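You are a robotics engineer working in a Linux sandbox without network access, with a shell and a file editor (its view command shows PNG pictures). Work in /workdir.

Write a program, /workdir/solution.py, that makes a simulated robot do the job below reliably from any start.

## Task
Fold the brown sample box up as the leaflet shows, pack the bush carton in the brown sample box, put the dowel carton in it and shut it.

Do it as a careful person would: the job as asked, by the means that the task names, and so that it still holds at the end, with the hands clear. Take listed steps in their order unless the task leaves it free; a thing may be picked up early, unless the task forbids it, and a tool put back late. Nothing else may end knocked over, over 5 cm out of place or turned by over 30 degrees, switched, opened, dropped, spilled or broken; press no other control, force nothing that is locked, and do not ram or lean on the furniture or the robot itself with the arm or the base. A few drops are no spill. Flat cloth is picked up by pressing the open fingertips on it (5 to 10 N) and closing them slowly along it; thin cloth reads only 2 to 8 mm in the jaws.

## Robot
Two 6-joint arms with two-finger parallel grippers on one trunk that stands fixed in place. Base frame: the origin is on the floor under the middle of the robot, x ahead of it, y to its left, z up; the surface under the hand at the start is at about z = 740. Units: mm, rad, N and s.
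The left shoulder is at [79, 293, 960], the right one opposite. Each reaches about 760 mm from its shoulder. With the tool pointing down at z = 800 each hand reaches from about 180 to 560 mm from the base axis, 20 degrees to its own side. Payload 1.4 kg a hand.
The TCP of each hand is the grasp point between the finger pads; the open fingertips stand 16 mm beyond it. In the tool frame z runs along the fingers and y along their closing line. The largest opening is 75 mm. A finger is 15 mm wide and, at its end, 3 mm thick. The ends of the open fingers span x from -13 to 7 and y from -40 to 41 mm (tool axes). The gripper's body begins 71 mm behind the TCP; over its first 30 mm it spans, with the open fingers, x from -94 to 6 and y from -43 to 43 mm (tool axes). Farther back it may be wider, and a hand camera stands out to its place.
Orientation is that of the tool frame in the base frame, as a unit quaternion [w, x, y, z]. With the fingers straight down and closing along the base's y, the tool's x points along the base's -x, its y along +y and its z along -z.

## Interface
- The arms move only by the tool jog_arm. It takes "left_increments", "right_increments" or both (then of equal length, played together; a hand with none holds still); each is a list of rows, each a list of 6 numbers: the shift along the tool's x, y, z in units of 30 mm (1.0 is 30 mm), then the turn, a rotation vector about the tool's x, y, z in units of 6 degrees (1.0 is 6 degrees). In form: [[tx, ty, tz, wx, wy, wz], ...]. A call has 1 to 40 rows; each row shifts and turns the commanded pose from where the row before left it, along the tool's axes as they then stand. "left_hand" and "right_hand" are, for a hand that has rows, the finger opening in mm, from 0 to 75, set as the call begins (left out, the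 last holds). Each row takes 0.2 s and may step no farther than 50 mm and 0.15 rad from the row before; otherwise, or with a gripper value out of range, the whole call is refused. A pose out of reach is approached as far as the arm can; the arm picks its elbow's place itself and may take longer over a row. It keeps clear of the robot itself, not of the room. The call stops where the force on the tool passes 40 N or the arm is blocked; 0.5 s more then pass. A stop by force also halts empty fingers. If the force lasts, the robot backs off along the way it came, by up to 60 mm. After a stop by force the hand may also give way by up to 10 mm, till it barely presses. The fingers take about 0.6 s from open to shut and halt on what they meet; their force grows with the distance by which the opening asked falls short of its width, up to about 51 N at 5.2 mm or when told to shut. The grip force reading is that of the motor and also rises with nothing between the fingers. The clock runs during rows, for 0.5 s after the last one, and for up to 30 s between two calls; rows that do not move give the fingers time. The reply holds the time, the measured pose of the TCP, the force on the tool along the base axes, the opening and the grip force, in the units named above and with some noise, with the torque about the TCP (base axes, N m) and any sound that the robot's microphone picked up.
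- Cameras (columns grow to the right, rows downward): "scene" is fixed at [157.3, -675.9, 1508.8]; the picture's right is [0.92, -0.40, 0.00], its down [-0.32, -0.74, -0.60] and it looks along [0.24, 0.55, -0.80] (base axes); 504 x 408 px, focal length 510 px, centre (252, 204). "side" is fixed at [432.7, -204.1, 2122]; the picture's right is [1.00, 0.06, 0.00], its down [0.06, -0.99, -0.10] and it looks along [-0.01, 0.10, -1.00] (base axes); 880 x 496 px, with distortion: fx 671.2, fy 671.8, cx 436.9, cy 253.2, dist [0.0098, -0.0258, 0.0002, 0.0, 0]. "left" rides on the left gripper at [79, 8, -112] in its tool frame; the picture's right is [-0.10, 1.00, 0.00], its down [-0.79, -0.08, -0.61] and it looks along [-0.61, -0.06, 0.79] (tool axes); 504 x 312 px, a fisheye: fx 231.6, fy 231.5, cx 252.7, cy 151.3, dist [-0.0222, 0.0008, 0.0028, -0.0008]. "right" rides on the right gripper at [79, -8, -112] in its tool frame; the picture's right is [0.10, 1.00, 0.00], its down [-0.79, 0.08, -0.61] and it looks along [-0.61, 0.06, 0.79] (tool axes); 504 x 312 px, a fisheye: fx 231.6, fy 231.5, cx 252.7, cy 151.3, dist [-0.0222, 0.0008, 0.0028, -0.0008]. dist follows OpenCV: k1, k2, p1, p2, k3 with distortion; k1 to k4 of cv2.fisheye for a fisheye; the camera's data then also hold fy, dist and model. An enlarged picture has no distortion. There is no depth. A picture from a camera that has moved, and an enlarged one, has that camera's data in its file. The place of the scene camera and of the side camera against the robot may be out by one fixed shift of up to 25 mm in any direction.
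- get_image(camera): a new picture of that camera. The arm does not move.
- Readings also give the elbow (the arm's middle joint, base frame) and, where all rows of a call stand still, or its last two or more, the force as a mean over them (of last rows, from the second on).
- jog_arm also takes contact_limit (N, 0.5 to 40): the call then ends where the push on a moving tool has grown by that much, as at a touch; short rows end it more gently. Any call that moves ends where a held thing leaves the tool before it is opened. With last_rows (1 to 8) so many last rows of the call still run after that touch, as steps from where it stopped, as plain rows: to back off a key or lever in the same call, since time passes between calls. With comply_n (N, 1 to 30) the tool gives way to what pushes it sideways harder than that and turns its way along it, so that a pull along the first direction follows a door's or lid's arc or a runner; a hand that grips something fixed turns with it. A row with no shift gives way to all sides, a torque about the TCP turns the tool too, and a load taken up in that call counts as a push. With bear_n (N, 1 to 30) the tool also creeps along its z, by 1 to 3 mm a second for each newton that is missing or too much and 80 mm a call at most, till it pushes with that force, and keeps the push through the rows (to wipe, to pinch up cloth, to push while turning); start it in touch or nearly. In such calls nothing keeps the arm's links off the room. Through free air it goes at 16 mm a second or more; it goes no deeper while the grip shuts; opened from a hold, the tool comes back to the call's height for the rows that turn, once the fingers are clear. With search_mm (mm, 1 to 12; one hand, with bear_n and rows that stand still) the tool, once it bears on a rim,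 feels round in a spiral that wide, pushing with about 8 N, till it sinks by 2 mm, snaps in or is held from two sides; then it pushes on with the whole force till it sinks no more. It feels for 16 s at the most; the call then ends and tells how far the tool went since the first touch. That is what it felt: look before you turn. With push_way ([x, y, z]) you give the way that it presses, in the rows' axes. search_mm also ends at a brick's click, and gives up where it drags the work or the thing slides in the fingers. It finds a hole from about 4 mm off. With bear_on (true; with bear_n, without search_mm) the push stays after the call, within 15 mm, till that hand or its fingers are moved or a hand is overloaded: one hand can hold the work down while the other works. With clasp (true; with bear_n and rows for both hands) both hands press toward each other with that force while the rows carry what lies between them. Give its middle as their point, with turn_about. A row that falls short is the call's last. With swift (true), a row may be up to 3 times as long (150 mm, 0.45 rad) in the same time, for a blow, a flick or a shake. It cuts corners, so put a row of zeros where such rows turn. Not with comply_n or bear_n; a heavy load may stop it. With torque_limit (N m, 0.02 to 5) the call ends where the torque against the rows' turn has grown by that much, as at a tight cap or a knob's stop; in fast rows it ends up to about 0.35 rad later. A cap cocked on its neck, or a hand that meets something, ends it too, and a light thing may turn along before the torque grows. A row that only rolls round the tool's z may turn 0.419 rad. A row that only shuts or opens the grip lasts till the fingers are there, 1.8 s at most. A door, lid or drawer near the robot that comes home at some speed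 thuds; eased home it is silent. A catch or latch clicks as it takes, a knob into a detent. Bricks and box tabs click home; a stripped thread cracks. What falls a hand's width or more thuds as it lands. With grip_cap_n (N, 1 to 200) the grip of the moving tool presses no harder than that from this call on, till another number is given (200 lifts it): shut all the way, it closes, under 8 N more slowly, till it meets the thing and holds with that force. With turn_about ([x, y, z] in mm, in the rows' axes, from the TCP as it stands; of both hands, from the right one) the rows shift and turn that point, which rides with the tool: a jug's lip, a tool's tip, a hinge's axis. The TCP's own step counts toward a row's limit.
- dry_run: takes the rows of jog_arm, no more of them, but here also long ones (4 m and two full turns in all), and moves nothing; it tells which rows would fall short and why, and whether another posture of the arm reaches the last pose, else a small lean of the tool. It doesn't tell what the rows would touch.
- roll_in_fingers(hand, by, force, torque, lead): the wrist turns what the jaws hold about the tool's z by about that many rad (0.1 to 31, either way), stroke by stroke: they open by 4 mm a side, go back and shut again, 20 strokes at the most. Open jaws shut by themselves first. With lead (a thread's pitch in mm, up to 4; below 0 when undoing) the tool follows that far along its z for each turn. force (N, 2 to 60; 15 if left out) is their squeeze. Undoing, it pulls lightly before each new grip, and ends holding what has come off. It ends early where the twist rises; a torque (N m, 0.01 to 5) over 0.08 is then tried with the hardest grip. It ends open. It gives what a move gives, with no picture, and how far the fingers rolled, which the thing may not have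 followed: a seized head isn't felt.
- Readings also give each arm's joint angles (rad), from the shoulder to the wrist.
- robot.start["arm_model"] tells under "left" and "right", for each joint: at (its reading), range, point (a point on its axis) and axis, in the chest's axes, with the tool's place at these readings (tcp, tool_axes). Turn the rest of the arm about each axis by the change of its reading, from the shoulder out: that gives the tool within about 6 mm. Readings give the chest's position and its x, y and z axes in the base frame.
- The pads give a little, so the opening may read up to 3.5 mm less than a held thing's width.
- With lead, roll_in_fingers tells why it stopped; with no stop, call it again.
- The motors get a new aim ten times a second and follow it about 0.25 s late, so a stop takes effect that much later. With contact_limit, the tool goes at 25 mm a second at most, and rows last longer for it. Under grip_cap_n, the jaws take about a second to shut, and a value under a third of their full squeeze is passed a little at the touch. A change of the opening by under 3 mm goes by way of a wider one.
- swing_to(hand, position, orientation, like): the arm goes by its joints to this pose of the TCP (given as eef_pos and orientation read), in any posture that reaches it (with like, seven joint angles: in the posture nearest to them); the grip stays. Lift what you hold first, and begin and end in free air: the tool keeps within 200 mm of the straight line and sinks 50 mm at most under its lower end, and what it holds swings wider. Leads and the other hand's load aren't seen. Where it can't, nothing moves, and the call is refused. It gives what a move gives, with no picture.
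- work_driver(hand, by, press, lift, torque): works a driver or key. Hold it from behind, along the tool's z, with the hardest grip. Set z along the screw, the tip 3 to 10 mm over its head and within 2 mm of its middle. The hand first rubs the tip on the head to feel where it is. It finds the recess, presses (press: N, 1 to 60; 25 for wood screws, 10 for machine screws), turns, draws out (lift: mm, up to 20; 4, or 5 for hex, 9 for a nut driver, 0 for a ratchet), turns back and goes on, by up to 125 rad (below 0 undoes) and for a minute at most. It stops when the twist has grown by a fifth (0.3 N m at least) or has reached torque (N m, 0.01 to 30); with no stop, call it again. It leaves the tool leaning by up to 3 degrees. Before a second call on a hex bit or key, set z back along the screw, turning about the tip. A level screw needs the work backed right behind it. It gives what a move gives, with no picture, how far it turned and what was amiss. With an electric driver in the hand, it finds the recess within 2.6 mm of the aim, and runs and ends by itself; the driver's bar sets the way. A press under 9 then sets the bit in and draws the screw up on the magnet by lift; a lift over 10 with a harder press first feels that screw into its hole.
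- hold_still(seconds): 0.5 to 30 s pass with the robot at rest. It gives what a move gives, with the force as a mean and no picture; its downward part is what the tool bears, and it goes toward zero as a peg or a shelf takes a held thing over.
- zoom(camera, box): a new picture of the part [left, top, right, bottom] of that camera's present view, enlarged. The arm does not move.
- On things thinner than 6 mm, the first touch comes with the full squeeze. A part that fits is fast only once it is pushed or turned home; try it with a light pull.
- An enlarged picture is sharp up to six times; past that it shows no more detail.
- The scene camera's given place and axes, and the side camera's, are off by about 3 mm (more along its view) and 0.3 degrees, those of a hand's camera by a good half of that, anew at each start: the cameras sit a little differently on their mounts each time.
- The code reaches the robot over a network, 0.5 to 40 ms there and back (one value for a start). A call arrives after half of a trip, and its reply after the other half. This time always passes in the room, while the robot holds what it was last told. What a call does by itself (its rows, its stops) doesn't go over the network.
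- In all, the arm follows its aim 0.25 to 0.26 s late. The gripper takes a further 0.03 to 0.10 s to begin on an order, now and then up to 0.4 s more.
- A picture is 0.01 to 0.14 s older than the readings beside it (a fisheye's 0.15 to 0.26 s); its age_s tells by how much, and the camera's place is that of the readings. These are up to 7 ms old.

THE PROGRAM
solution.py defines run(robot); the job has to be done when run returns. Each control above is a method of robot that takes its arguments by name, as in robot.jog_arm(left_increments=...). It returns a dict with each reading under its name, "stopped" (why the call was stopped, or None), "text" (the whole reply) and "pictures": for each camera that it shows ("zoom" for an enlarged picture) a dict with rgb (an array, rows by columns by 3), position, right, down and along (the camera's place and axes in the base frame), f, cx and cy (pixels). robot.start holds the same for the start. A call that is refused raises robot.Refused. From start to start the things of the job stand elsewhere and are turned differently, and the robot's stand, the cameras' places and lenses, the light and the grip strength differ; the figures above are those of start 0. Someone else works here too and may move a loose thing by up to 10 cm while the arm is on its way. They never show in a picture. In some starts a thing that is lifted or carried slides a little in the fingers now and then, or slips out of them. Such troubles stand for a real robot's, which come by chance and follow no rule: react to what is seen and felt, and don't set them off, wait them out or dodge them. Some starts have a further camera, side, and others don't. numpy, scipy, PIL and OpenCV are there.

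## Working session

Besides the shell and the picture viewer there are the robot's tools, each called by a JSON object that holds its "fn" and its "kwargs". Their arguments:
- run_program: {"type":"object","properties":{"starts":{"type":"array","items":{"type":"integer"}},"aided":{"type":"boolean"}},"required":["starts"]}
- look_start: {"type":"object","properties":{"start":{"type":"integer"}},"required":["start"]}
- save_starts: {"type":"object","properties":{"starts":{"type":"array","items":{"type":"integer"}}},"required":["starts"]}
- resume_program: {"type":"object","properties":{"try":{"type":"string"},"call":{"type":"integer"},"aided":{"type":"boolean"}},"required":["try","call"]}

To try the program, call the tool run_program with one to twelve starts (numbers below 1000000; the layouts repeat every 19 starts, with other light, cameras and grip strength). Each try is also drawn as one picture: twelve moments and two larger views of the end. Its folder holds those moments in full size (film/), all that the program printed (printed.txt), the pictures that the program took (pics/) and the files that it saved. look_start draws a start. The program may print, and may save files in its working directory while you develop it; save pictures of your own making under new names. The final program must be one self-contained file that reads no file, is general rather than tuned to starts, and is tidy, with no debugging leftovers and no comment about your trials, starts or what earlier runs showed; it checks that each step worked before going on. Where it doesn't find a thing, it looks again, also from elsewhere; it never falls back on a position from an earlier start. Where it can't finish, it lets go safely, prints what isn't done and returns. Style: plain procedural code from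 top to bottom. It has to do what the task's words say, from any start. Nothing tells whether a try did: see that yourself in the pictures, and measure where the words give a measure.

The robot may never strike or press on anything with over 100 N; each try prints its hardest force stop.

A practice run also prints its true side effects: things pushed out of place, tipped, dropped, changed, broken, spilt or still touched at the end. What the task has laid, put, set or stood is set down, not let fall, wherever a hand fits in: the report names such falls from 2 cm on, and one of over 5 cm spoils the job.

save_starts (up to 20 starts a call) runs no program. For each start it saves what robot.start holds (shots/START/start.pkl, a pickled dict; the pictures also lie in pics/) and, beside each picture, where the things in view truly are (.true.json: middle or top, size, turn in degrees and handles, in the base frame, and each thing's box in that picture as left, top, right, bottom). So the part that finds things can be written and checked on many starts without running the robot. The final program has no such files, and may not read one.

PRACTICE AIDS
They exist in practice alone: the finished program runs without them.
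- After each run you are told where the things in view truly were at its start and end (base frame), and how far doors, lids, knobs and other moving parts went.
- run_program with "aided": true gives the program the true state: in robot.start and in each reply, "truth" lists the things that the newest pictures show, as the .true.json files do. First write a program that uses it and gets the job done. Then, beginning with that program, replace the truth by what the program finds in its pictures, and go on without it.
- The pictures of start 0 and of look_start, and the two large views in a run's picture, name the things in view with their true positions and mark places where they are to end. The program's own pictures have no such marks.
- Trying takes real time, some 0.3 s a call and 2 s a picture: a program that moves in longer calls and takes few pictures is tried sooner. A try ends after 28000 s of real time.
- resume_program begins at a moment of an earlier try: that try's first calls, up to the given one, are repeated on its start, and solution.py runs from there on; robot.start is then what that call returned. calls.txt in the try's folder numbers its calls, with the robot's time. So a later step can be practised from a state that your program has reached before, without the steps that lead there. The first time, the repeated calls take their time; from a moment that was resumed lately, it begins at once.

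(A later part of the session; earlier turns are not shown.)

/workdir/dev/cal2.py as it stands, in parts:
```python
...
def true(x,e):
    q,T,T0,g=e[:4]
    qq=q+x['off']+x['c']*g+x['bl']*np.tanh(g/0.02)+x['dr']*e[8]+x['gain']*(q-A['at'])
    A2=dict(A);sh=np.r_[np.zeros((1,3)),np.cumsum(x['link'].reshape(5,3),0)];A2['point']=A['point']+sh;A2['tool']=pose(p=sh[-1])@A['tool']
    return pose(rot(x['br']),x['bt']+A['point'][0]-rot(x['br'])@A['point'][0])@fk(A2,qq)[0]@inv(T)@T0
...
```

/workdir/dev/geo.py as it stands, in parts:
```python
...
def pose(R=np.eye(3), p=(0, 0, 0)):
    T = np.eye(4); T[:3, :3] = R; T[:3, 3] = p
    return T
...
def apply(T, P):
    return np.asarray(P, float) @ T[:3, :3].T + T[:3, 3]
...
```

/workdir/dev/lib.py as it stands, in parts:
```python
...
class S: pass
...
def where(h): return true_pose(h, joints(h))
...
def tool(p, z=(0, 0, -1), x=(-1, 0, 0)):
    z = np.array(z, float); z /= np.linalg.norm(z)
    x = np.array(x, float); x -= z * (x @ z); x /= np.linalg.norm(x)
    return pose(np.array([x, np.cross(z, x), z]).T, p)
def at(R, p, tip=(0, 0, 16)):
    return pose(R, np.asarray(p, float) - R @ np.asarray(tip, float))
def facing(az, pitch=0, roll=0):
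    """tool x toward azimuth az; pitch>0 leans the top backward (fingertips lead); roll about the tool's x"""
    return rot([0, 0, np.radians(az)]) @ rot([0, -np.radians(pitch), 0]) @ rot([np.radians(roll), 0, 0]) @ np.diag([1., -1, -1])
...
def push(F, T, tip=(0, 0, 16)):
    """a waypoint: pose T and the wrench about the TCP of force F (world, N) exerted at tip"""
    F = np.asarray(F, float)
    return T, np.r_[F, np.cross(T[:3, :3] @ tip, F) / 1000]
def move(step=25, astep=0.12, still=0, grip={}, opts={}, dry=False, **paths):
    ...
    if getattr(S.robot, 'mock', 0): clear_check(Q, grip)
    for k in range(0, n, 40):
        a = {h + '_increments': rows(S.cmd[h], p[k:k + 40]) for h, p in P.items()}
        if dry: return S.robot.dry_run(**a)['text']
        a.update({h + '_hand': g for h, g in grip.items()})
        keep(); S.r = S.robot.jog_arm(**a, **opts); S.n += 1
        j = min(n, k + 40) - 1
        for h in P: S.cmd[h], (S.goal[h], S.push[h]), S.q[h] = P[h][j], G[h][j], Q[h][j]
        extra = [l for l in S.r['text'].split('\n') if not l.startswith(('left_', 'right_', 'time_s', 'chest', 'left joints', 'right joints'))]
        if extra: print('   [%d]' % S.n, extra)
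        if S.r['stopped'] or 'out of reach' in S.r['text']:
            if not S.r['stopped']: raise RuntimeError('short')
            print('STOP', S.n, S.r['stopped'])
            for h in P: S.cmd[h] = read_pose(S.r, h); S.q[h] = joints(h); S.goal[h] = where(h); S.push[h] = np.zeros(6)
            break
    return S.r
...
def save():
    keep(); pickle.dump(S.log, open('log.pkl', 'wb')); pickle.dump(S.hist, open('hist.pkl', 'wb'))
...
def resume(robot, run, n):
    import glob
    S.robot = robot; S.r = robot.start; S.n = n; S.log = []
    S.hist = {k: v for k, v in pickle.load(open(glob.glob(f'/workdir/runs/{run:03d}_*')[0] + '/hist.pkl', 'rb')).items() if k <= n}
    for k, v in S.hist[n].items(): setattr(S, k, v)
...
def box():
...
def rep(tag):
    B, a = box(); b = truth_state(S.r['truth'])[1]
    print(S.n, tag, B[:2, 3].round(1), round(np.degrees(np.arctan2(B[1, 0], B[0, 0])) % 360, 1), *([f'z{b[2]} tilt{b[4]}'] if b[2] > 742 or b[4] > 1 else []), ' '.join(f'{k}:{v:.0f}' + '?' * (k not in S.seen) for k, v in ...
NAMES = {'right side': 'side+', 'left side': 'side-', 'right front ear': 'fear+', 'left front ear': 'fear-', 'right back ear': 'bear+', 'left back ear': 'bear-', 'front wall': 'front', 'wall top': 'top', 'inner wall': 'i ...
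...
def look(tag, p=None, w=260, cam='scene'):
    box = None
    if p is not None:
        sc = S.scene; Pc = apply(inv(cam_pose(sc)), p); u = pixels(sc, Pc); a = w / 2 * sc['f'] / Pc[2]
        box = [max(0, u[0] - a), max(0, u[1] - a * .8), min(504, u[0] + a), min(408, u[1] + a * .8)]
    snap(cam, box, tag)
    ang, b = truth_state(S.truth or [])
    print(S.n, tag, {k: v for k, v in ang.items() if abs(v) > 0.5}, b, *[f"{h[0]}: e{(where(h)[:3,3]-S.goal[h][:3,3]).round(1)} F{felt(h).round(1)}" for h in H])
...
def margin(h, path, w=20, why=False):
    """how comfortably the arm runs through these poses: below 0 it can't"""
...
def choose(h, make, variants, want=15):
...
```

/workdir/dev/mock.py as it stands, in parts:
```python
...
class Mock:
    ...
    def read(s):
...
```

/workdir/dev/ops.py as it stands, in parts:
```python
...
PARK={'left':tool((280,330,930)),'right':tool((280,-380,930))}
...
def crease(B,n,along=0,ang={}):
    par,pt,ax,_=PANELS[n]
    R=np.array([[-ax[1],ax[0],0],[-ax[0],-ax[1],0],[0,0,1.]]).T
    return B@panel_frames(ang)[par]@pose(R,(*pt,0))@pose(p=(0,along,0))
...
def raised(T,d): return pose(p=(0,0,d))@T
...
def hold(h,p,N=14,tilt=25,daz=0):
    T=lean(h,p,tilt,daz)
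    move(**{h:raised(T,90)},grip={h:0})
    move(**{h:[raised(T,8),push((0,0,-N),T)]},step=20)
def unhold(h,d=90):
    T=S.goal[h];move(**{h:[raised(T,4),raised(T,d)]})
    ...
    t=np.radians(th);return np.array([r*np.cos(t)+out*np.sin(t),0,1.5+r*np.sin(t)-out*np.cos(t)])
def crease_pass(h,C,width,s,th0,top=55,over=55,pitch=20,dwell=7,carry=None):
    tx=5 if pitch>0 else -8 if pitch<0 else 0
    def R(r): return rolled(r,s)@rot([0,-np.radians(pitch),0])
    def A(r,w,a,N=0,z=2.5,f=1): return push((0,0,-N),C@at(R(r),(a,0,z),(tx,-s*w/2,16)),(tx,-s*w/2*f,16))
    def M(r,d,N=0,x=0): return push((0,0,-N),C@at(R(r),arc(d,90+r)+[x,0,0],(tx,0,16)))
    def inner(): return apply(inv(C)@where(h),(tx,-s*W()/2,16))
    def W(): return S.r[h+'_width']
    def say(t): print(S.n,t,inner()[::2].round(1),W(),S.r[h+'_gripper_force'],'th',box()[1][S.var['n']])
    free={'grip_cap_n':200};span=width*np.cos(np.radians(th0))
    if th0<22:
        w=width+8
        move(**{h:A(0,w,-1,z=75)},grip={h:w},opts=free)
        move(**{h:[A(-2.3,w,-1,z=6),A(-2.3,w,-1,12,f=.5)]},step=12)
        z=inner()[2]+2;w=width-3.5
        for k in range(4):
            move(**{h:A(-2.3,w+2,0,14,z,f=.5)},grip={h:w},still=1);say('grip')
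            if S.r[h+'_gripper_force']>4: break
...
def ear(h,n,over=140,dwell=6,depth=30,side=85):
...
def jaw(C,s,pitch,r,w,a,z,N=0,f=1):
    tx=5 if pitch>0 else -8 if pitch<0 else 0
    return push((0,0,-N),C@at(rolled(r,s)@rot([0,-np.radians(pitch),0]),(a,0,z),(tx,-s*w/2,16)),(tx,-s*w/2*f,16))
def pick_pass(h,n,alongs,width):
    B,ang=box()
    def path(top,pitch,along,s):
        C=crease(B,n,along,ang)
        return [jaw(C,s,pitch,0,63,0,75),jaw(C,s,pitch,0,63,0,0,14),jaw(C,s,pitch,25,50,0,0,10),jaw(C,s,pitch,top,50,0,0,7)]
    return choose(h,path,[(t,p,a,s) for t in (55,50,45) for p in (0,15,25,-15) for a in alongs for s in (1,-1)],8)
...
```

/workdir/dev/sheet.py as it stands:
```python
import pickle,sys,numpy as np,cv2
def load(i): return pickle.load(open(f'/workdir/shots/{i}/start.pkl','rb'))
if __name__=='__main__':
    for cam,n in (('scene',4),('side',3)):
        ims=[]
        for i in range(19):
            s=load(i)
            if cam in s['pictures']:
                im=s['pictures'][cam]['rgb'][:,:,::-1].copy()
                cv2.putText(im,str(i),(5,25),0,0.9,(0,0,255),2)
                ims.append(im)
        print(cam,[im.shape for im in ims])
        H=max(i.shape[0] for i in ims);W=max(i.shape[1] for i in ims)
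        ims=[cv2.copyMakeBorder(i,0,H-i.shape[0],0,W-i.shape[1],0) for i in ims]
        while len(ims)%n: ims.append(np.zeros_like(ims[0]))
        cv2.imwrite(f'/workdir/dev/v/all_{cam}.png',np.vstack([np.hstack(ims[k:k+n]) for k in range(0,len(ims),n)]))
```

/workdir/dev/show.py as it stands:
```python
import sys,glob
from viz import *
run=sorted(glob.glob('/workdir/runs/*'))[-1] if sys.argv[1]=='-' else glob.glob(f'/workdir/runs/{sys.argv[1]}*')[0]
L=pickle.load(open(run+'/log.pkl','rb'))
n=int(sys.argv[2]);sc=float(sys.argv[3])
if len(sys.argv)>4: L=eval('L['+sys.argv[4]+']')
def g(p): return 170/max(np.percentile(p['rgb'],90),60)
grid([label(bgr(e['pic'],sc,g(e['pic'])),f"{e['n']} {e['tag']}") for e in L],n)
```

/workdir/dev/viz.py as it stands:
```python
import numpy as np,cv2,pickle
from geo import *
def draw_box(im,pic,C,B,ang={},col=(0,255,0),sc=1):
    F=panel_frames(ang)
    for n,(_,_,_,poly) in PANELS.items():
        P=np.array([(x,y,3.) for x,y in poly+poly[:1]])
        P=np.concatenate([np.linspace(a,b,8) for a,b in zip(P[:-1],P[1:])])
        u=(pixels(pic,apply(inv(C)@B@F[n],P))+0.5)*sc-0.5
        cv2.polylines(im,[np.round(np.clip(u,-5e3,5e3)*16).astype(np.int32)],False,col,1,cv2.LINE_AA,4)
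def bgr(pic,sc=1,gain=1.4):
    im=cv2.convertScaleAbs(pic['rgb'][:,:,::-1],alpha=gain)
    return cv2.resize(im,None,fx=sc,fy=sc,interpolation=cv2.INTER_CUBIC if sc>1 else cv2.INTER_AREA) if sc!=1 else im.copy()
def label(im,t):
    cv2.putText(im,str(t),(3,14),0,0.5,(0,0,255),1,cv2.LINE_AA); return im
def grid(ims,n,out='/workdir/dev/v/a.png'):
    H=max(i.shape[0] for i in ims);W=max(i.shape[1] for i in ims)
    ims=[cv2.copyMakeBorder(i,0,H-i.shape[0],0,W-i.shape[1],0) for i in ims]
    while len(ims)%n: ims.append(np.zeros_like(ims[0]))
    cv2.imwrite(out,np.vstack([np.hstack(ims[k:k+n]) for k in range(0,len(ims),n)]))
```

```bash
cd /workdir; grep -v "stops so far" runs/039_start0/printed.txt | head -50 | cut -c1-220
```

```text
choose left ((82, 'joint3'), (-1, 0))
held 47.3 44.3
choose left ((28, 'joint3'), (55, 15, 0, 1))
139 grip [ 3.3 -0.3] 51.5 6.4 th 0.4
141 lifted [3.4 2.9] 49.3 8.8 th 14.8
142 lifted [1.2 3.8] 46.3 0.1 th 16.6
145 let go [398.3 -21. ] 172.5 side+:83 side-:83 bear+:81 bear-:82 inner:16 w 70.3 19.8
148 grip [ 3.9 -0.3] 50.6 1.8 th 16.5
STOP 149 stopped in row 2 (left hand): the force on the tool passed its limit at 40 N (the readings are from after the stop); the commanded pose is now the measured one
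149 grip [5.6 3.5] 46.5 0.1 th 17.0
150 grip [6.4 1. ] 44.3 2.8 th 17.5
151 grip [6.5 0.9] 43.9 15.4 th 17.5
153 lifted [4.3 4.3] 43.9 14.5 th 37.8
154 lifted [1.6 7.5] 43.2 10.6 th 67.0
157 let go [399.2 -20.4] 171.6 side+:83 side-:83 bear+:81 bear-:82 inner:37 w 69.9 19.8
choose left ((83, 'body'), (-1, 0))
163 fear+ [394.4 -18.1] 172.9 side+:86 side-:83? fear+:87 bear+:81 bear-:82? inner:37 w 3.9 0.0
164 fear+ [394.4 -18.1] 172.9 side+:86 side-:83? fear+:137 bear+:81 bear-:82 inner:37 w 4.0 0.0
168 off [394.4 -18.1] 172.9 side+:83 side-:83? fear+:80 bear+:81 bear-:82 inner:37 w 20.5 0.0
choose left ((51, 'joint3'), (1, 20))
172 fear- [395.1 -18.1] 172.5 side+:83? side-:85 fear+:80 fear-:88 bear+:81? bear-:82 inner:37 w 3.5 0.0
173 fear- [395.1 -18.1] 172.5 side+:83? side-:84 fear+:80 fear-:138 bear+:81? bear-:82 inner:37 w 3.4 0.0
177 off [395.1 -18.1] 172.5 side+:83? side-:83 fear+:80 fear-:81 bear+:81 bear-:82? inner:37 w 20.2 0.0
choose right ((66, 'body'), (-1,))
choose left ((24, 'other'), (1, 0))
182 (-35, 0, 135, 6) [395.2 -18.2] 172.9 side+:83 side-:81 fear+:80 fear-:81 bear+:81 bear-:61 inner:37 w 0.0 0.0
183 (-35, 0, 95, 6) [395.2 -18.2] 172.9 side+:83 side-:81 fear+:80 fear-:81 bear+:81 bear-:61 inner:37 w 0.0 0.0
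184 (-35, 0, 80, 35) [395.2 -18.2] 172.9 side+:83 side-:81 fear+:80 fear-:81 bear+:81 bear-:61 front:7 top:3 inner:44 w 0.0 0.0
185 (-25, 0, 50, 70) [395.2 -18.2] 172.9 side+:83 side-:81 fear+:80 fear-:81 bear+:81 bear-:60 front:24 top:6 inner:51 w 0.0 0.0
186 (-10, 0, 10, 85) [395.2 -18.2] 172.9 side+:82 side-:81 fear+:81 fear-:81 bear+:81 bear-:60 front:52 top:8 inner:57 w 0.0 0.0
187 (0, 0, -25, 80) [395.2 -18.2] 172.9 side+:80 side-:81 fear+:86 fear-:86 bear+:81 bear-:60 front:75 top:9 inner:62 w 0.0 0.0
188 (0, 0, -35, 68) [395.2 -18.2] 172.9 side+:80 side-:81 fear+:88 fear-:88 bear+:81 bear-:60 front:82 top:10 inner:68 w 0.0 0.0
189 open [395.2 -18.2] 172.9 side+:80 side-:81 fear+:89 fear-:89 bear+:81 bear-:60 front:87 top:11 inner:73 w 47.7 0.0
190 over {'inner': 72.8, 'top': 11.2, 'front': 86.8, 'bear-': 59.7, 'fear+': 88.9, 'bear+': 81.0, 'fear-': 88.9, 'side-': 80.7, 'side+': 80.3} [395.0, -18.0, 741.0, 173.0, 0] l: e[-1.3 -3.7  1.2] F[ 0.6  0.2 -0.6] r: e[ 
191 (0, 48, -35, 55) [395.2 -18.2] 172.9 side+:80 side-:81 fear+:89 fear-:89 bear+:81 bear-:60 front:86 top:11 inner:82 w 47.7 0.0
192 (0, 48, -36, 40) [395.2 -18.2] 172.9 side+:81 side-:81 fear+:90 fear-:89 bear+:81 bear-:60 front:87 top:11 inner:94 w 47.7 0.0
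193 (0, 38, -30, 28) [395.2 -18.2] 172.9 side+:81 side-:81 fear+:91 fear-:91 bear+:81 bear-:58 front:90 top:10 inner:102 w 37.7 0.0
194 (0, 26, -20, 20) [395.2 -18.2] 172.9 side+:82 side-:82 fear+:90 fear-:90 bear+:81 bear-:55 front:90 top:7 inner:111 w 29.0 0.0
195 (0, 16, -12, 18) [395.2 -18.2] 172.9 side+:82 side-:82 fear+:90 fear-:90 bear+:81 bear-:53 front:90 top:8 inner:114 w 24.7 0.0
196 (0, 8, -8, 18) [395.2 -18.2] 172.9 side+:83 side-:83 fear+:90 fear-:90 bear+:81 bear-:50 front:90 top:9 inner:118 w 21.1 0.0
197 shut [395.2 -18.2] 172.9 side+:84 side-:84 fear+:90 fear-:90 bear+:81 bear-:48 front:90 top:10 inner:121 w 18.9 0.0
198 open [395.4 -18.2] 172.8 side+:84 side-:84 fear+:90 fear-:90 bear+:81 bear-:47 front:90 top:9 inner:121 w 29.6 0.0
199 up [395.4 -18.2] 172.8 side+:83 side-:84 fear+:82 fear-:82 bear+:81 bear-:47 front:51 inner:70 w 29.6 0.0
202 end {'inner': 69.4, 'top': 1.5, 'fear+': 81.7, 'front': 50.7, 'bear+': 81.0, 'bear-': 66.1, 'fear-': 81.5} [395.0, -18.0, 741.0, 173.0, 0] l: e[ 0.3 -0.1 -0.9] F[ 0.2 -0.3  0.5] r: e[-0.1  2.2 -2.3] F[-0.1 -0.3  1.8]
```

```bash
cd /workdir/dev; python3 show.py - 2 1.2; ls ../runs/039_start0/film
```

```text
00_232s.png
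01_245s.png
02_260s.png
03_275s.png
04_291s.png
05_307s.png
06_343s.png
07_361s.png
08_381s.png
09_402s.png
10_424s.png
11_443s.png
```

View /workdir/dev/v/a.png

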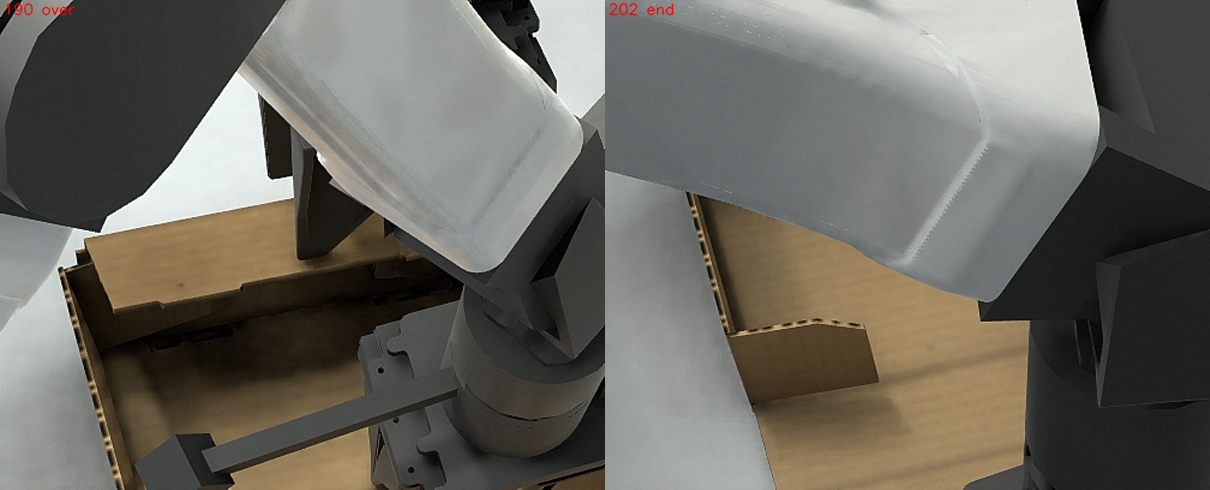

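```bash
cd /workdir
sed -i "s/'left joints', 'right joints'))/'left joints', 'right joints', 'stops so far'))/" dev/lib.py; grep -n "stops so far" dev/lib.py | cut -c1-80; python3 - <<'E'
import pickle,json
t=json.load(open('/workdir/shots/0/pics/000_scene.true.json')) if __import__('os').path.exists('/workdir/shots/0/pics/000_scene.true.json') else None
import glob
print(glob.glob('/workdir/shots/0/*'),glob.glob('/workdir/shots/0/*/*'))
L=pickle.load(open('/workdir/runs/039_start0/log.pkl','rb'))
for e in L[0]['truth']:
    if 'top' in e['name'] or 'inner' in e['name']: print(e)
E
```

```text
94:        extra = [l for l in S.r['text'].split('\n') if not l.startswith(('lef
['/workdir/shots/0/start.pkl', '/workdir/shots/0/pics'] ['/workdir/shots/0/pics/000_scene.png', '/workdir/shots/0/pics/000_left.json', '/workdir/shots/0/pics/000_left.png', '/workdir/shots/0/pics/000_side.true.json', '/workdir/shots/0/pics/000_scene.json', '/workdir/shots/0/pics/000_scene.true.json', '/workdir/shots/0/pics/000_right.true.json', '/workdir/shots/0/pics/000_right.png', '/workdir/shots/0/pics/000_left.true.json', '/workdir/shots/0/pics/000_side.json', '/workdir/shots/0/pics/000_right.json', '/workdir/shots/0/pics/000_side.png']
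{'name': 'brown sample box inner wall', 'centre': [402.0, 33.0, 807.0], 'handles': [[399.0, 14.0, 811.0]], 'moves': 'turns', 'axis': [0.99, -0.13, 0.0], 'pivot': [405.0, 60.0, 803.0], 'now': 72.8, 'shut_open': [90.0, 0.0]}
{'name': 'brown sample box wall top', 'centre': [405.0, 60.0, 800.0], 'moves': 'turns', 'axis': [0.99, -0.13, 0.0], 'pivot': [405.0, 61.0, 796.0], 'now': 11.2, 'shut_open': [90.0, 0.0]}
```

```bash
cd /workdir; python3 - <<'E'
s=open('dev/ops.py').read()
s=s.replace("dwell=7,carry=None):","dwell=7,carry=None,back=0):")
s=s.replace("""S.r[h+'_gripper_force'],'th',box()[1][S.var['n']])""","""S.r[h+'_gripper_force'],'F',round(np.linalg.norm(S.r[h+'_force'])),'th',*[box()[1][n] for n in S.var['n'].split()])""")
s=s.replace("    free={'grip_cap_n':200};span","    C=C@pose(p=(-back,0,0));width+=back\n    free={'grip_cap_n':200};span")
open('dev/ops.py','w').write(s)
E
cat > solution.py <<'E'
import sys; sys.path.insert(0,'/workdir/dev')
from ops import *
def run(robot):
  try:
    resume(robot,39,136)
    h='left';S.var['n']='top inner'
    top,pitch,along,s=pick_pass(h,'top',(0,25,-25),53.7)
    for k in range(3):
        B,ang=box()
        if ang['inner']+ang['top']>14: break
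        crease_pass(h,crease(B,'top',along,{}),60.6,s,0,top,pitch=pitch,back=5)
    hold('right',apply(box()[0],(0,220,2)),12,25)
    ear('left','fear+',148);ear('left','fear-',148)
    unhold('right')
    B,ang=box();C=crease(B,'front')
    move(left=jaw(C,s,0,-35,0,150,70),grip={h:0})
    D=B@at(facing(90,-42),(0,45,2))
    print(margin('right',[push((0,0,-14),D)],why=True))
    move(right=raised(D,90),grip={'right':0})
    move(right=[raised(D,6),push((0,0,-14),D)],step=20)
    def P(s,pitch,*v): return jaw(C,s,pitch,*v)
    def say(t): rep(str(t)+str(apply(inv(C)@where(h),(0,-s*S.r['left_width']/2,16))[::2].round())+f" F{np.linalg.norm(S.r['left_force']):.0f}")
    up=[(-45,0,145,3),(-45,0,105,3),(-35,0,85,35),(-25,0,50,70),(-10,0,10,85),(0,0,-25,80),(0,0,-38,68)]
    s,pitch=choose(h,lambda *v:[P(*v,*p) for p in up]+[P(*v,0,48,-33,15)],[(s,p) for p in (0,15,-15) for s in (1,-1)])
    for p in up:
        move(left=P(s,pitch,*p),step=12);say(p)
    move(left=P(s,pitch,0,52,-42,66),grip={h:52},step=8);say('open')
    for p in ((0,52,-42,52),(0,52,-42,38),(0,42,-36,24),(0,32,-28,16),(0,22,-20,14),(0,14,-12,14),(0,8,-8,14)):
        move(left=P(s,pitch,*p),grip={h:p[1]},step=6,still=1);say(p)
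    move(left=P(s,pitch,0,10,-8.5,14),grip={h:0},still=4);say('shut')
    move(left=P(s,pitch,0,10,-8.5,14),grip={h:30},still=2);say('open')
    move(left=P(s,pitch,0,10,-8.5,100));rep('up')
    unhold('right')
    move(left=PARK['left'],right=tool((230,-330,1100)))
    look('end',box()[0][:3,3],300)
  finally: save()
E
cd dev; python3 mock.py "(398,-19,172.7)" 2>&1 | grep -v "grip\|lifted" | tail -20; sed -n 133,139p ../runs/039_start0/calls.txt
```

```text
choose left ((24, 'joint3'), (55, 15, 0, 1))
choose left ((79, 'body'), (-1, 0))
choose left ((27, 'joint3'), (1, 20))
(113, 'body')
choose left ((16, 'other'), (1, 0))
Traceback (most recent call last):
  File "/workdir/dev/mock.py", line 42, in <module>
    runpy.run_path('/workdir/solution.py')['run'](Mock())
    ~~~~~~~~~~~~~~~~~~~~~~~~~~~~~~~~~~~~~~~~~~~~~^^^^^^^^
  File "/workdir/solution.py", line 34, in run
    move(left=PARK['left'],right=tool((230,-330,1100)))
    ~~~~^^^^^^^^^^^^^^^^^^^^^^^^^^^^^^^^^^^^^^^^^^^^^^^
  File "/workdir/dev/lib.py", line 80, in move
    if e > 1: raise RuntimeError(f'UNREACHABLE {h} {T[:3, 3].round()} {q.round(2)} {e:.1f}')
              ^^^^^^^^^^^^^^^^^^^^^^^^^^^^^^^^^^^^^^^^^^^^^^^^^^^^^^^^^^^^^^^^^^^^^^^^^^^^^^
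RuntimeError: UNREACHABLE right [ 260. -282. 1052.] [ 0.03 -0.19  1.68  1.46  1.43 -0.2 ] 9.3
133 301.6 s jog_arm
134 302.7 s jog_arm
135 303.8 s jog_arm
136 305.0 s jog_arm
137 307.1 s jog_arm
138 310.0 s jog_arm
139 311.0 s jog_arm
```

```bash
cd /workdir; sed -i 's/right=tool((230,-330,1100))/right=tool((200,-560,960),x=(-1,1.5,0))/' solution.py; cd dev; python3 mock.py "(398,-19,172.7)" 2>&1 | grep -v "grip\|lifted" | tail -4; python3 - <<'E'
import sheet,numpy as np
for i in range(19):
    p=sheet.load(i)['pictures'];print(i,np.round(p['scene']['position']),round(p['scene']['f']),'side' in p,end=' | ')
E
```

```text
(113, 'body')
choose left ((16, 'other'), (1, 0))
217 end {'side+': 82.9, 'side-': 82.7, 'fear+': -1.0, 'fear-': -1.0, 'bear+': 81.3, 'bear-': 82.3} [np.float64(398.0), np.float64(-19.0), np.float64(740.0), 0, 0] l: e[-0.  0.  0.] F[0. 0. 0.] r: e[-0.   0.1  0. ] F[0. 0. 0.]
mock done
0 [ 157. -676. 1509.] 510 True | 1 [ 714. 1033. 1642.] 560 True | 2 [ 154.  476. 1676.] 477 True | 3 [  -86. -1031.  1565.] 560 True | 4 [ 170. -791. 1445.] 399 True | 5 [ -35. -782. 1392.] 443 True | 6 [ 162.  588. 1619.] 560 True | 7 [-422.  680. 1545.] 560 True | 8 [ 749. -482. 1526.] 427 True | 9 [ 601. -514. 1659.] 480 True | 10 [ 206.  686. 1600.] 387 True | 11 [  67.  445. 1658.] 453 True | 12 [ 750.  712. 1380.] 535 True | 13 [ -405. -1126.  1990.] 560 True | 14 [ -21.  522. 1627.] 540 True | 15 [ -42. -886. 1656.] 560 True | 16 [ -163. -1042.  1626.] 560 True | 17 [ 186.  489. 1665.] 560 True | 18 [ -91. -992. 1734.] 528 True | 
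```

{"fn": "resume_program", "kwargs": {"try": "039_start0", "call": 136, "aided": true}}

```text
start 0: the program ran to its end; ended at 461 s after 72 calls; force stops 0; side effects: none; picture: runs/040_start0/film.png
truly, at the start (base frame, mm): brown sample box middle [389.0, -144.0, 741.0], turned -175.0 degrees; bush carton middle [468.0, 199.0, 748.0], turned 18.0 degrees; brown sample box inside top [389.0, -146.0, 743.0], turned -175.0 degrees; dowel carton middle [366.0, 298.0, 748.0], turned -1.0 degrees; brown sample box inner wall middle [376.0, 21.0, 741.0], turned to -0.0 degrees (shut 90.0, open 0.0); brown sample box wall top middle [378.0, -10.0, 741.0], turned to -0.0 degrees (shut 90.0, open 0.0); brown sample box right side middle [270.0, -154.0, 741.0], turned to -0.0 degrees (shut 90.0, open 0.0); brown sample box right front ear middle [262.0, -52.0, 741.0], turned to -0.0 degrees (shut 90.0, open 0.0); brown sample box front wall middle [381.0, -40.0, 741.0], turned to -0.0 degrees (shut 90.0, open 0.0); brown sample box right back ear middle [279.0, -256.0, 741.0], turned to 0.0 degrees (shut 90.0, open 0.0); brown sample box left front ear middle [499.0, -32.0, 741.0], turned to -0.0 degrees (shut 90.0, open 0.0); brown sample box back wall middle [398.0, -248.0, 741.0], turned to -0.0 degrees (shut 90.0, open 0.0); brown sample box left side middle [508.0, -135.0, 741.0], turned to -0.0 degrees (shut 90.0, open 0.0); brown sample box right lid wing middle [298.0, -359.0, 741.0], turned to 0.0 degrees (shut 90.0, open 0.0); brown sample box lid middle [406.0, -347.0, 741.0], turned to 0.0 degrees (shut 90.0, open 0.0); brown sample box left back ear middle [516.0, -237.0, 741.0], turned to 0.0 degrees (shut 90.0, open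 0.0)
truly, at the end (base frame, mm): brown sample box middle [407.0, -49.0, 742.0], turned -178.0 degrees; bush carton middle [482.0, 285.0, 748.0], turned -1.0 degrees; brown sample box inside top [407.0, -51.0, 743.0], turned -178.0 degrees; dowel carton middle [366.0, 298.0, 748.0], turned -1.0 degrees; brown sample box inner wall middle [401.0, 116.0, 742.0], turned to -0.2 degrees (shut 90.0, open 0.0); brown sample box wall top middle [403.0, 86.0, 742.0], turned to 0.3 degrees (shut 90.0, open 0.0); brown sample box right front ear middle [339.0, 24.0, 772.0], turned to 84.9 degrees (shut 90.0, open 0.0); brown sample box front wall middle [404.0, 55.0, 742.0], turned to -0.0 degrees (shut 90.0, open 0.0); brown sample box lid flap middle [418.0, -347.0, 742.0], turned to 0.1 degrees (shut 90.0, open 0.0); brown sample box right lid wing middle [307.0, -259.0, 742.0], turned to 0.3 degrees (shut 90.0, open 0.0); brown sample box left front ear middle [471.0, 34.0, 772.0], turned to 74.5 degrees (shut 90.0, open 0.0); brown sample box right side middle [312.0, -53.0, 769.0], turned to 82.8 degrees (shut 90.0, open 0.0); brown sample box lid middle [415.0, -252.0, 742.0], turned to -0.0 degrees (shut 90.0, open 0.0)
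truly, parts that move: brown sample box inner wall turns from 90 (shut) to 0 (open) degrees: -0 at the start, -0.2 to 12.3 on the way, -0.2 at the end; brown sample box wall top turns from 90 (shut) to 0 (open) degrees: -0 at the start, -0 to 13.4 on the way, 0.3 at the end; brown sample box right side turns from 90 (shut) to 0 (open) degrees: -0 at the start, -0 to 85.9 on the way, 82.8 at the end; brown sample box right front ear turns from 90 (shut) to 0 (open) degrees: -0 at the start, -1 to 145 on the way, 84.9 at the end; brown sample box front wall turns from 90 (shut) to 0 (open) degrees: -0 at the start, -0.6 to 0.3 on the way, -0 at the end; brown sample box right back ear turns from 90 (shut) to 0 (open) degrees: 0 at the start, 0 to 81.3 on the way, 80.8 at the end; brown sample box left front ear turns from 90 (shut) to 0 (open) degrees: -0 at the start, -1 to 136.2 on the way, 74.5 at the end; brown sample box back wall turns from 90 (shut) to 0 (open) degrees: -0 at the start, -0.2 to 0.1 on the way, 0 at the end
bear-:82? w 3.9 0.0
179 fear- [407.7 -47.7] 181.8 side+:83? side-:83 fear+:85 fear-:136 bear+:81 bear-:82 w 3.8 0.0
183 off [407.4 -49.1] 181.9 side+:83? side-:83 fear+:85 fear-:75 bear+:81 bear-:82? w 19.5 0.0
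(146, 'body')
choose left ((17, 'other'), (1, 0))
188 (-45, 0, 145, 3)[143.   3.] F4 [407.4 -49.2] 181.9 side+:83 side-:83 fear+:85 fear-:75 bear+:81 bear-:82 w 0.0 0.0
189 (-45, 0, 105, 3)[105.   2.] F2 [407.4 -49.2] 181.9 side+:83 side-:83 fear+:85 fear-:75 bear+:81 bear-:82 w 0.0 0.0
190 (-35, 0, 85, 35)[85. 32.] F5 [407.4 -49.2] 181.9 side+:83 side-:83 fear+:85 fear-:75 bear+:81 bear-:82 w 0.0 0.0
191 (-25, 0, 50, 70)[51. 68.] F7 [407.4 -49.2] 181.9 side+:83 side-:83 fear+:85 fear-:75 bear+:81 bear-:82 w 0.0 0.0
192 (-10, 0, 10, 85)[10. 87.] F9 [407.4 -49.2] 181.9 side+:83 side-:83 fear+:85 fear-:75 bear+:81 bear-:82 w 0.0 0.0
193 (0, 0, -25, 80)[-25.  83.] F12 [407.4 -49.2] 181.9 side+:83 side-:83 fear+:85 fear-:75 bear+:81 bear-:82 w 0.0 0.0
194 (0, 0, -38, 68)[-38.  71.] F8 [407.4 -49.2] 181.9 side+:83 side-:83 fear+:85 fear-:75 bear+:81 bear-:82 w 0.0 0.0
195 open[-43.  65.] F4 [407.4 -49.2] 181.9 side+:83 side-:83 fear+:85 fear-:75 bear+:81 bear-:82 w 51.5 0.0
196 (0, 52, -42, 52)[-44.  55.] F2 [407.4 -49.2] 181.9 side+:83 side-:83 fear+:85 fear-:75 bear+:81 bear-:82 w 51.5 0.0
197 (0, 52, -42, 38)[-45.  42.] F2 [407.4 -49.2] 181.9 side+:83 side-:83 fear+:85 fear-:75 bear+:81 bear-:82 w 51.5 0.0
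198 (0, 42, -36, 24)[-38.  28.] F1 [407.4 -49.2] 181.9 side+:83 side-:83 fear+:85 fear-:75 bear+:81 bear-:82 w 41.5 0.0
199 (0, 32, -28, 16)[-29.  18.] F1 [407.4 -49.2] 181.9 side+:83 side-:83 fear+:85 fear-:75 bear+:81 bear-:82 w 31.5 0.0
200 (0, 22, -20, 14)[-21.  15.] F1 [407.4 -49.2] 181.9 side+:83 side-:83 fear+:85 fear-:75 bear+:81 bear-:82 w 21.4 0.0
201 (0, 14, -12, 14)[-12.  11.] F2 [407.4 -49.2] 181.9 side+:83 side-:83 fear+:85 fear-:74 bear+:81 bear-:82 w 13.5 0.0
202 (0, 8, -8, 14)[-8. 11.] F4 [407.4 -49.2] 181.9 side+:83 side-:83 fear+:85 fear-:74 bear+:81 bear-:82 w 7.2 0.0
203 shut[-4. 11.] F2 [407.4 -49.2] 181.9 side+:83 side-:83 fear+:85 fear-:74 bear+:81 bear-:82 w 0.0 0.0
204 open[-19.  11.] F2 [407.4 -49.2] 181.9 side+:83 side-:83 fear+:85 fear-:74 bear+:81 bear-:82 w 30.0 0.0
205 up [407.4 -49.2] 181.9 side+:83 side-:83 fear+:85 fear-:74 bear+:81 bear-:82 w 30.0 0.0
208 end {'fear+': 84.9, 'fear-': 74.5, 'side+': 82.8} [407.0, -49.0, 742.0, -178.0, 0] l: e[ 2.4  0.9 -1. ] F[-0.1 -0.1  0.6] r: e[ 9.8  2.1 -6.4] F[-7.  -0.9  2.9]
```

```bash
cd /workdir; head -22 runs/040_start0/printed.txt | cut -c1-170
```

```text
choose left ((21, 'joint3'), (55, 15, 0, 1))
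139 grip [ 3.5 -0.7] 63.7 7.7 F 14 th 0.6 0.0
141 lifted [5.6 1.1] 58.9 1.5 F 11 th 13.3 12.1
142 lifted [5.4 2.7] 55.5 0.1 F 6 th 0.5 -0.1
145 let go [397.6 -26.2] 172.2 side+:83 side-:83 bear+:81 bear-:82 w 70.5 19.8
148 grip [ 3.6 -0.5] 63.6 6.2 F 14 th 0.5 -0.1
150 lifted [5.3 1.1] 59.0 0.0 F 9 th 0.3 -0.0
151 lifted [4.7 3.1] 55.6 0.0 F 9 th 0.3 -0.0
154 let go [398. -25.] 172.5 side+:83 side-:83 bear+:81 bear-:82 w 69.5 19.8
157 grip [ 3.4 -0.6] 64.0 6.2 F 13 th 0.4 -0.2
159 lifted [5.1 1. ] 59.3 3.2 F 13 th 13.4 12.3
160 lifted [5.7 2.9] 54.9 0.0 F 7 th 0.2 -0.2
163 let go [397.9 -29.7] 172.2 side+:83 side-:82 bear+:81 bear-:82 w 69.9 19.8
choose left ((80, 'body'), (-1, 0))
169 fear+ [396.8 -29.1] 172.4 side+:86 side-:82? fear+:86 bear+:81 bear-:82? w 4.2 0.0
170 fear+ [396.8 -29.1] 172.4 side+:86 side-:82? fear+:145 bear+:81 bear-:82 w 4.2 0.0
174 off [396.8 -28.9] 172.4 side+:83 side-:82? fear+:85 bear+:81 bear-:82 w 19.8 0.0
choose left ((9, 'joint3'), (1, 20))
   [178] ['stopped in row 3 (left hand): the held thing left the tool; the commanded pose is now the measured one']
STOP 178 stopped in row 3 (left hand): the held thing left the tool; the commanded pose is now the measured one
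178 fear- [397.  -29.7] 172.6 side+:83? side-:84 fear+:85 fear-:18 bear+:81 bear-:82? w 3.9 0.0
179 fear- [407.7 -47.7] 181.8 side+:83? side-:83 fear+:85 fear-:136 bear+:81 bear-:82 w 3.8 0.0
```

```bash
cd /workdir
cat > solution.py <<'E'
import sys; sys.path.insert(0,'/workdir/dev')
from ops import *
def run(robot):
  try:
    resume(robot,39,189)
    h='left';s=1;pitch=0
    unhold('right');move(right=tool((200,-560,960),x=(-1,1.5,0)))
    B,ang=box();C=crease(B,'front')
    def P(*v): return jaw(C,s,pitch,*v)
    def say(t): rep(str(t)+str(apply(inv(C)@where(h),(0,-s*S.r['left_width']/2,16))[::2].round())+f" F{np.linalg.norm(S.r['left_force']):.0f} G{S.r['left_gripper_force']:.0f}")
    for p in ((0,52,-44,52),(0,52,-44,38),(0,48,-42,26),(0,42,-37,16),(0,36,-32,10),(0,28,-25,8),(0,20,-18,8),(0,14,-12,8),(0,8,-8,8)):
        move(left=P(*p),grip={h:p[1]},step=6,still=1);say(p)
        if p[1] in (42,20): look('f',apply(B,(40,-70,35)),170)
    move(left=P(0,10,-8.5,8),grip={h:0},still=4);say('shut')
    look('f',apply(B,(40,-70,35)),170)
    move(left=P(0,10,-8.5,14),grip={h:30},still=2);say('open')
    move(left=P(0,10,-8.5,100));rep('up')
    look('end',apply(B,(40,-70,35)),250)
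  finally: save()
E
cd dev; python3 mock.py "(395,-18,172.9)" 2>&1 | grep -v "grip\|lifted" | tail -4|cut -c1-100
```

```text
200 f {'side+': 80.3, 'side-': 80.7, 'fear+': 88.9, 'fear-': 88.9, 'bear+': 81.0, 'bear-': 59.8, 'fr
204 f {'side+': 80.3, 'side-': 80.7, 'fear+': 88.9, 'fear-': 88.9, 'bear+': 81.0, 'bear-': 59.8, 'fr
207 end {'side+': 80.3, 'side-': 80.7, 'fear+': 88.9, 'fear-': 88.9, 'bear+': 81.0, 'bear-': 59.8, '
mock done
```

{"fn": "resume_program", "kwargs": {"try": "039_start0", "call": 189, "aided": true}}

```text
start 0: the program ran to its end; ended at 447 s after 18 calls; force stops 1, the hardest at 40 N; side effects: sample box front is still touched; sample box inner is still touched; picture: runs/041_start0/film.png
truly, at the start (base frame, mm): brown sample box middle [389.0, -144.0, 741.0], turned -175.0 degrees; bush carton middle [468.0, 199.0, 748.0], turned 18.0 degrees; brown sample box inside top [389.0, -146.0, 743.0], turned -175.0 degrees; dowel carton middle [366.0, 298.0, 748.0], turned -1.0 degrees; brown sample box inner wall middle [376.0, 21.0, 741.0], turned to -0.0 degrees (shut 90.0, open 0.0); brown sample box wall top middle [378.0, -10.0, 741.0], turned to -0.0 degrees (shut 90.0, open 0.0); brown sample box right side middle [270.0, -154.0, 741.0], turned to -0.0 degrees (shut 90.0, open 0.0); brown sample box right front ear middle [262.0, -52.0, 741.0], turned to -0.0 degrees (shut 90.0, open 0.0); brown sample box front wall middle [381.0, -40.0, 741.0], turned to -0.0 degrees (shut 90.0, open 0.0); brown sample box right back ear middle [279.0, -256.0, 741.0], turned to 0.0 degrees (shut 90.0, open 0.0); brown sample box left front ear middle [499.0, -32.0, 741.0], turned to -0.0 degrees (shut 90.0,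 open 0.0); brown sample box back wall middle [398.0, -248.0, 741.0], turned to -0.0 degrees (shut 90.0, open 0.0); brown sample box left side middle [508.0, -135.0, 741.0], turned to -0.0 degrees (shut 90.0, open 0.0); brown sample box right lid wing middle [298.0, -359.0, 741.0], turned to 0.0 degrees (shut 90.0, open 0.0); brown sample box lid middle [406.0, -347.0, 741.0], turned to 0.0 degrees (shut 90.0, open 0.0); brown sample box left back ear middle [516.0, -237.0, 741.0], turned to 0.0 degrees (shut 90.0, open 0.0)
truly, at the end (base frame, mm): brown sample box middle [394.0, -3.0, 790.0], turned 173.0 degrees; bush carton middle [482.0, 285.0, 748.0], turned -1.0 degrees; brown sample box inside top [394.0, -5.0, 791.0], turned 173.0 degrees; dowel carton middle [366.0, 298.0, 748.0], turned -1.0 degrees; brown sample box inner wall middle [399.0, 45.0, 841.0], turned to 117.8 degrees (shut 90.0, open 0.0); brown sample box wall top middle [401.0, 61.0, 861.0], turned to 20.4 degrees (shut 90.0, open 0.0); brown sample box front wall middle [402.0, 67.0, 831.0], turned to 88.7 degrees (shut 90.0, open 0.0); brown sample box left front ear middle [465.0, 56.0, 832.0], turned to 89.5 degrees (shut 90.0, open 0.0); brown sample box right front ear middle [338.0, 70.0, 832.0], turned to 89.5 degrees (shut 90.0, open 0.0); brown sample box left side middle [486.0, -19.0, 817.0], turned to 86.3 degrees (shut 90.0, open 0.0); brown sample box right side middle [301.0, 2.0, 817.0], turned to 86.3 degrees (shut 90.0, open 0.0); brown sample box right back ear middle [321.0, -77.0, 804.0], turned to 80.8 degrees (shut 90.0, open 0.0); brown sample box left back ear middle [450.0, -99.0, 802.0], turned to 66.4 degrees (shut 90.0, open 0.0); brown sample box back wall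 middle [382.0, -105.0, 771.0], turned to 1.7 degrees (shut 90.0, open 0.0); brown sample box lid middle [371.0, -202.0, 757.0], turned to 1.7 degrees (shut 90.0, open 0.0); brown sample box left lid wing middle [478.0, -218.0, 756.0], turned to 0.3 degrees (shut 90.0, open 0.0)
truly, parts that move: brown sample box inner wall turns from 90 (shut) to 0 (open) degrees: -0 at the start, -0 to 125.3 on the way, 117.8 at the end; brown sample box wall top turns from 90 (shut) to 0 (open) degrees: -0 at the start, -1 to 31.5 on the way, 20.4 at the end; brown sample box right side turns from 90 (shut) to 0 (open) degrees: -0 at the start, -0 to 86.4 on the way, 86.3 at the end; brown sample box right front ear turns from 90 (shut) to 0 (open) degrees: -0 at the start, -1 to 137.5 on the way, 89.5 at the end; brown sample box front wall turns from 90 (shut) to 0 (open) degrees: -0 at the start, -0.5 to 90.6 on the way, 88.7 at the end; brown sample box right back ear turns from 90 (shut) to 0 (open) degrees: 0 at the start, 0 to 81.3 on the way, 80.8 at the end; brown sample box left front ear turns from 90 (shut) to 0 (open) degrees: -0 at the start, -1 to 138.7 on the way, 89.5 at the end; brown sample box back wall turns from 90 (shut) to 0 (open) degrees: -0 at the start, -0.8 to 1.7 on the way, 1.7 at the end
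94 (0, 48, -42, 26)[-42.  44.] F6 G0 [395.2 -18.2] 172.9 side+:81 side-:82 fear+:91 fear-:91 bear+:81 bear-:66 front:91 top:11 inner:101 w 47.5 0.0
195 (0, 42, -37, 16)[-41.  40.] F9 G0 [395.6 -17.2] 172.8 side+:82 side-:82 fear+:91 fear-:91 bear+:81 bear-:66 front:91 top:12 inner:105 w 42.4 0.0
196 f {'inner': 105.0, 'top': 11.5, 'front': 90.6, 'fear+': 91.0, 'fear-': 91.1, 'side+': 81.5, 'side-': 81.8, 'bear+': 80.9, 'bear-': 66.2} [396.0, -17.0, 741.0, 173.0, 0] l: e[-2.8 -3.2 24.1] F[ 1.  -0.8 -9. ] r: e[-0.   0.8 -0.1] F[-0.3 -0.   0.1]
197 (0, 36, -32, 10)[-36.  39.] F11 G9 [395.6 -17.7] 172.8 side+:82 side-:82 fear+:90 fear-:90 bear+:81 bear-:66 front:90 top:10 inner:110 w 38.4 0.0
198 (0, 28, -25, 8)[-30.  39.] F14 G26 [395.6 -18.2] 172.8 side+:83 side-:83 fear+:90 fear-:90 bear+:81 bear-:66 front:90 top:11 inner:116 w 31.1 0.0
199 (0, 20, -18, 8)[-25.  39.] F13 G43 [395.6 -18.2] 172.8 side+:84 side-:84 fear+:90 fear-:90 bear+:81 bear-:66 front:90 top:14 inner:118 w 26.3 0.0
200 f {'top': 14.2, 'inner': 117.8, 'front': 89.8, 'fear+': 89.6, 'fear-': 89.6, 'side+': 83.6, 'side-': 83.6, 'bear+': 80.9, 'bear-': 66.2} [396.0, -18.0, 741.0, 173.0, 0] l: e[-2.  -3.  30.7] F[  1.1  -0.9 -11.6] r: e[-0.   0.8 -0.1] F[-0.3 -0.   0.1]
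201 (0, 14, -12, 8)[-21.  39.] F13 G46 [395.6 -18.2] 172.8 side+:84 side-:84 fear+:90 fear-:90 bear+:81 bear-:66 front:90 top:18 inner:119 w 22.4 0.0
202 (0, 8, -8, 8)[-17.  39.] F12 G37 [395.6 -18.2] 172.8 side+:85 side-:85 fear+:90 fear-:90 bear+:81 bear-:66 front:90 top:25 inner:120 w 18.5 0.0
203 shut[-13.  39.] F14 G35 [395.6 -18.2] 172.8 side+:86 side-:86 fear+:90 fear-:90 bear+:81 bear-:66 front:90 top:31 inner:125 w 13.8 0.0
204 f {'top': 31.5, 'inner': 125.3, 'front': 90.4, 'fear+': 89.9, 'fear-': 89.9, 'side+': 86.4, 'side-': 86.4, 'bear+': 80.9, 'bear-': 66.2} [396.0, -18.0, 741.0, 173.0, 0] l: e[-2.1 -2.  30.7] F[  1.1  -1.1 -11.8] r: e[-0.1  0.8 -0.1] F[-0.3 -0.   0.1]
205 open[-24.  27.] F5 G1 [396.6 -14.9] 172.7 side+:86 side-:86 fear+:90 fear-:90 bear+:81 bear-:66 front:90 top:22 inner:121 w 29.8 0.0
206 up [394.1  -2.9] 173.3 z790.0 tilt11 side+:86 side-:86 fear+:90 fear-:90 bear+:81 bear-:66 front:89 top:20 inner:118 back:2 lid:2 w 30.2 0.0
207 end {'inner': 117.8, 'top': 20.4, 'front': 88.7, 'fear-': 89.5, 'fear+': 89.5, 'side-': 86.3, 'side+': 86.3, 'bear+': 80.8, 'bear-': 66.4, 'back': 1.7, 'lid': 1.7} [394.0, -3.0, 790.0, 173.0, 11] l: e[-3.5  0.3 -8.3] F[0.9 0.6 2.9] r: e[-0.1  0.8 -0.2] F[-0.3 -0.   0.2]
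```

```bash
cd /workdir/dev; python3 show.py - 2 1.2; head -8 ../runs/041_start0/printed.txt | cut -c1-200
```

```text
192 (0, 52, -44, 52)[-44.  59.] F3 G0 [395.2 -18.2] 172.9 side+:80 side-:82 fear+:89 fear-:89 bear+:81 bear-:66 front:89 top:10 inner:84 w 51.6 0.0
193 (0, 52, -44, 38)[-44.  48.] F4 G0 [395.2 -18.2] 172.9 side+:80 side-:82 fear+:91 fear-:91 bear+:81 bear-:66 front:91 top:10 inner:97 w 51.5 0.0
194 (0, 48, -42, 26)[-42.  44.] F6 G0 [395.2 -18.2] 172.9 side+:81 side-:82 fear+:91 fear-:91 bear+:81 bear-:66 front:91 top:11 inner:101 w 47.5 0.0
195 (0, 42, -37, 16)[-41.  40.] F9 G0 [395.6 -17.2] 172.8 side+:82 side-:82 fear+:91 fear-:91 bear+:81 bear-:66 front:91 top:12 inner:105 w 42.4 0.0
196 f {'inner': 105.0, 'top': 11.5, 'front': 90.6, 'fear+': 91.0, 'fear-': 91.1, 'side+': 81.5, 'side-': 81.8, 'bear+': 80.9, 'bear-': 66.2} [396.0, -17.0, 741.0, 173.0, 0] l: e[-2.8 -3.2 24.1] F[ 1. 
197 (0, 36, -32, 10)[-36.  39.] F11 G9 [395.6 -17.7] 172.8 side+:82 side-:82 fear+:90 fear-:90 bear+:81 bear-:66 front:90 top:10 inner:110 w 38.4 0.0
198 (0, 28, -25, 8)[-30.  39.] F14 G26 [395.6 -18.2] 172.8 side+:83 side-:83 fear+:90 fear-:90 bear+:81 bear-:66 front:90 top:11 inner:116 w 31.1 0.0
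199 (0, 20, -18, 8)[-25.  39.] F13 G43 [395.6 -18.2] 172.8 side+:84 side-:84 fear+:90 fear-:90 bear+:81 bear-:66 front:90 top:14 inner:118 w 26.3 0.0
```

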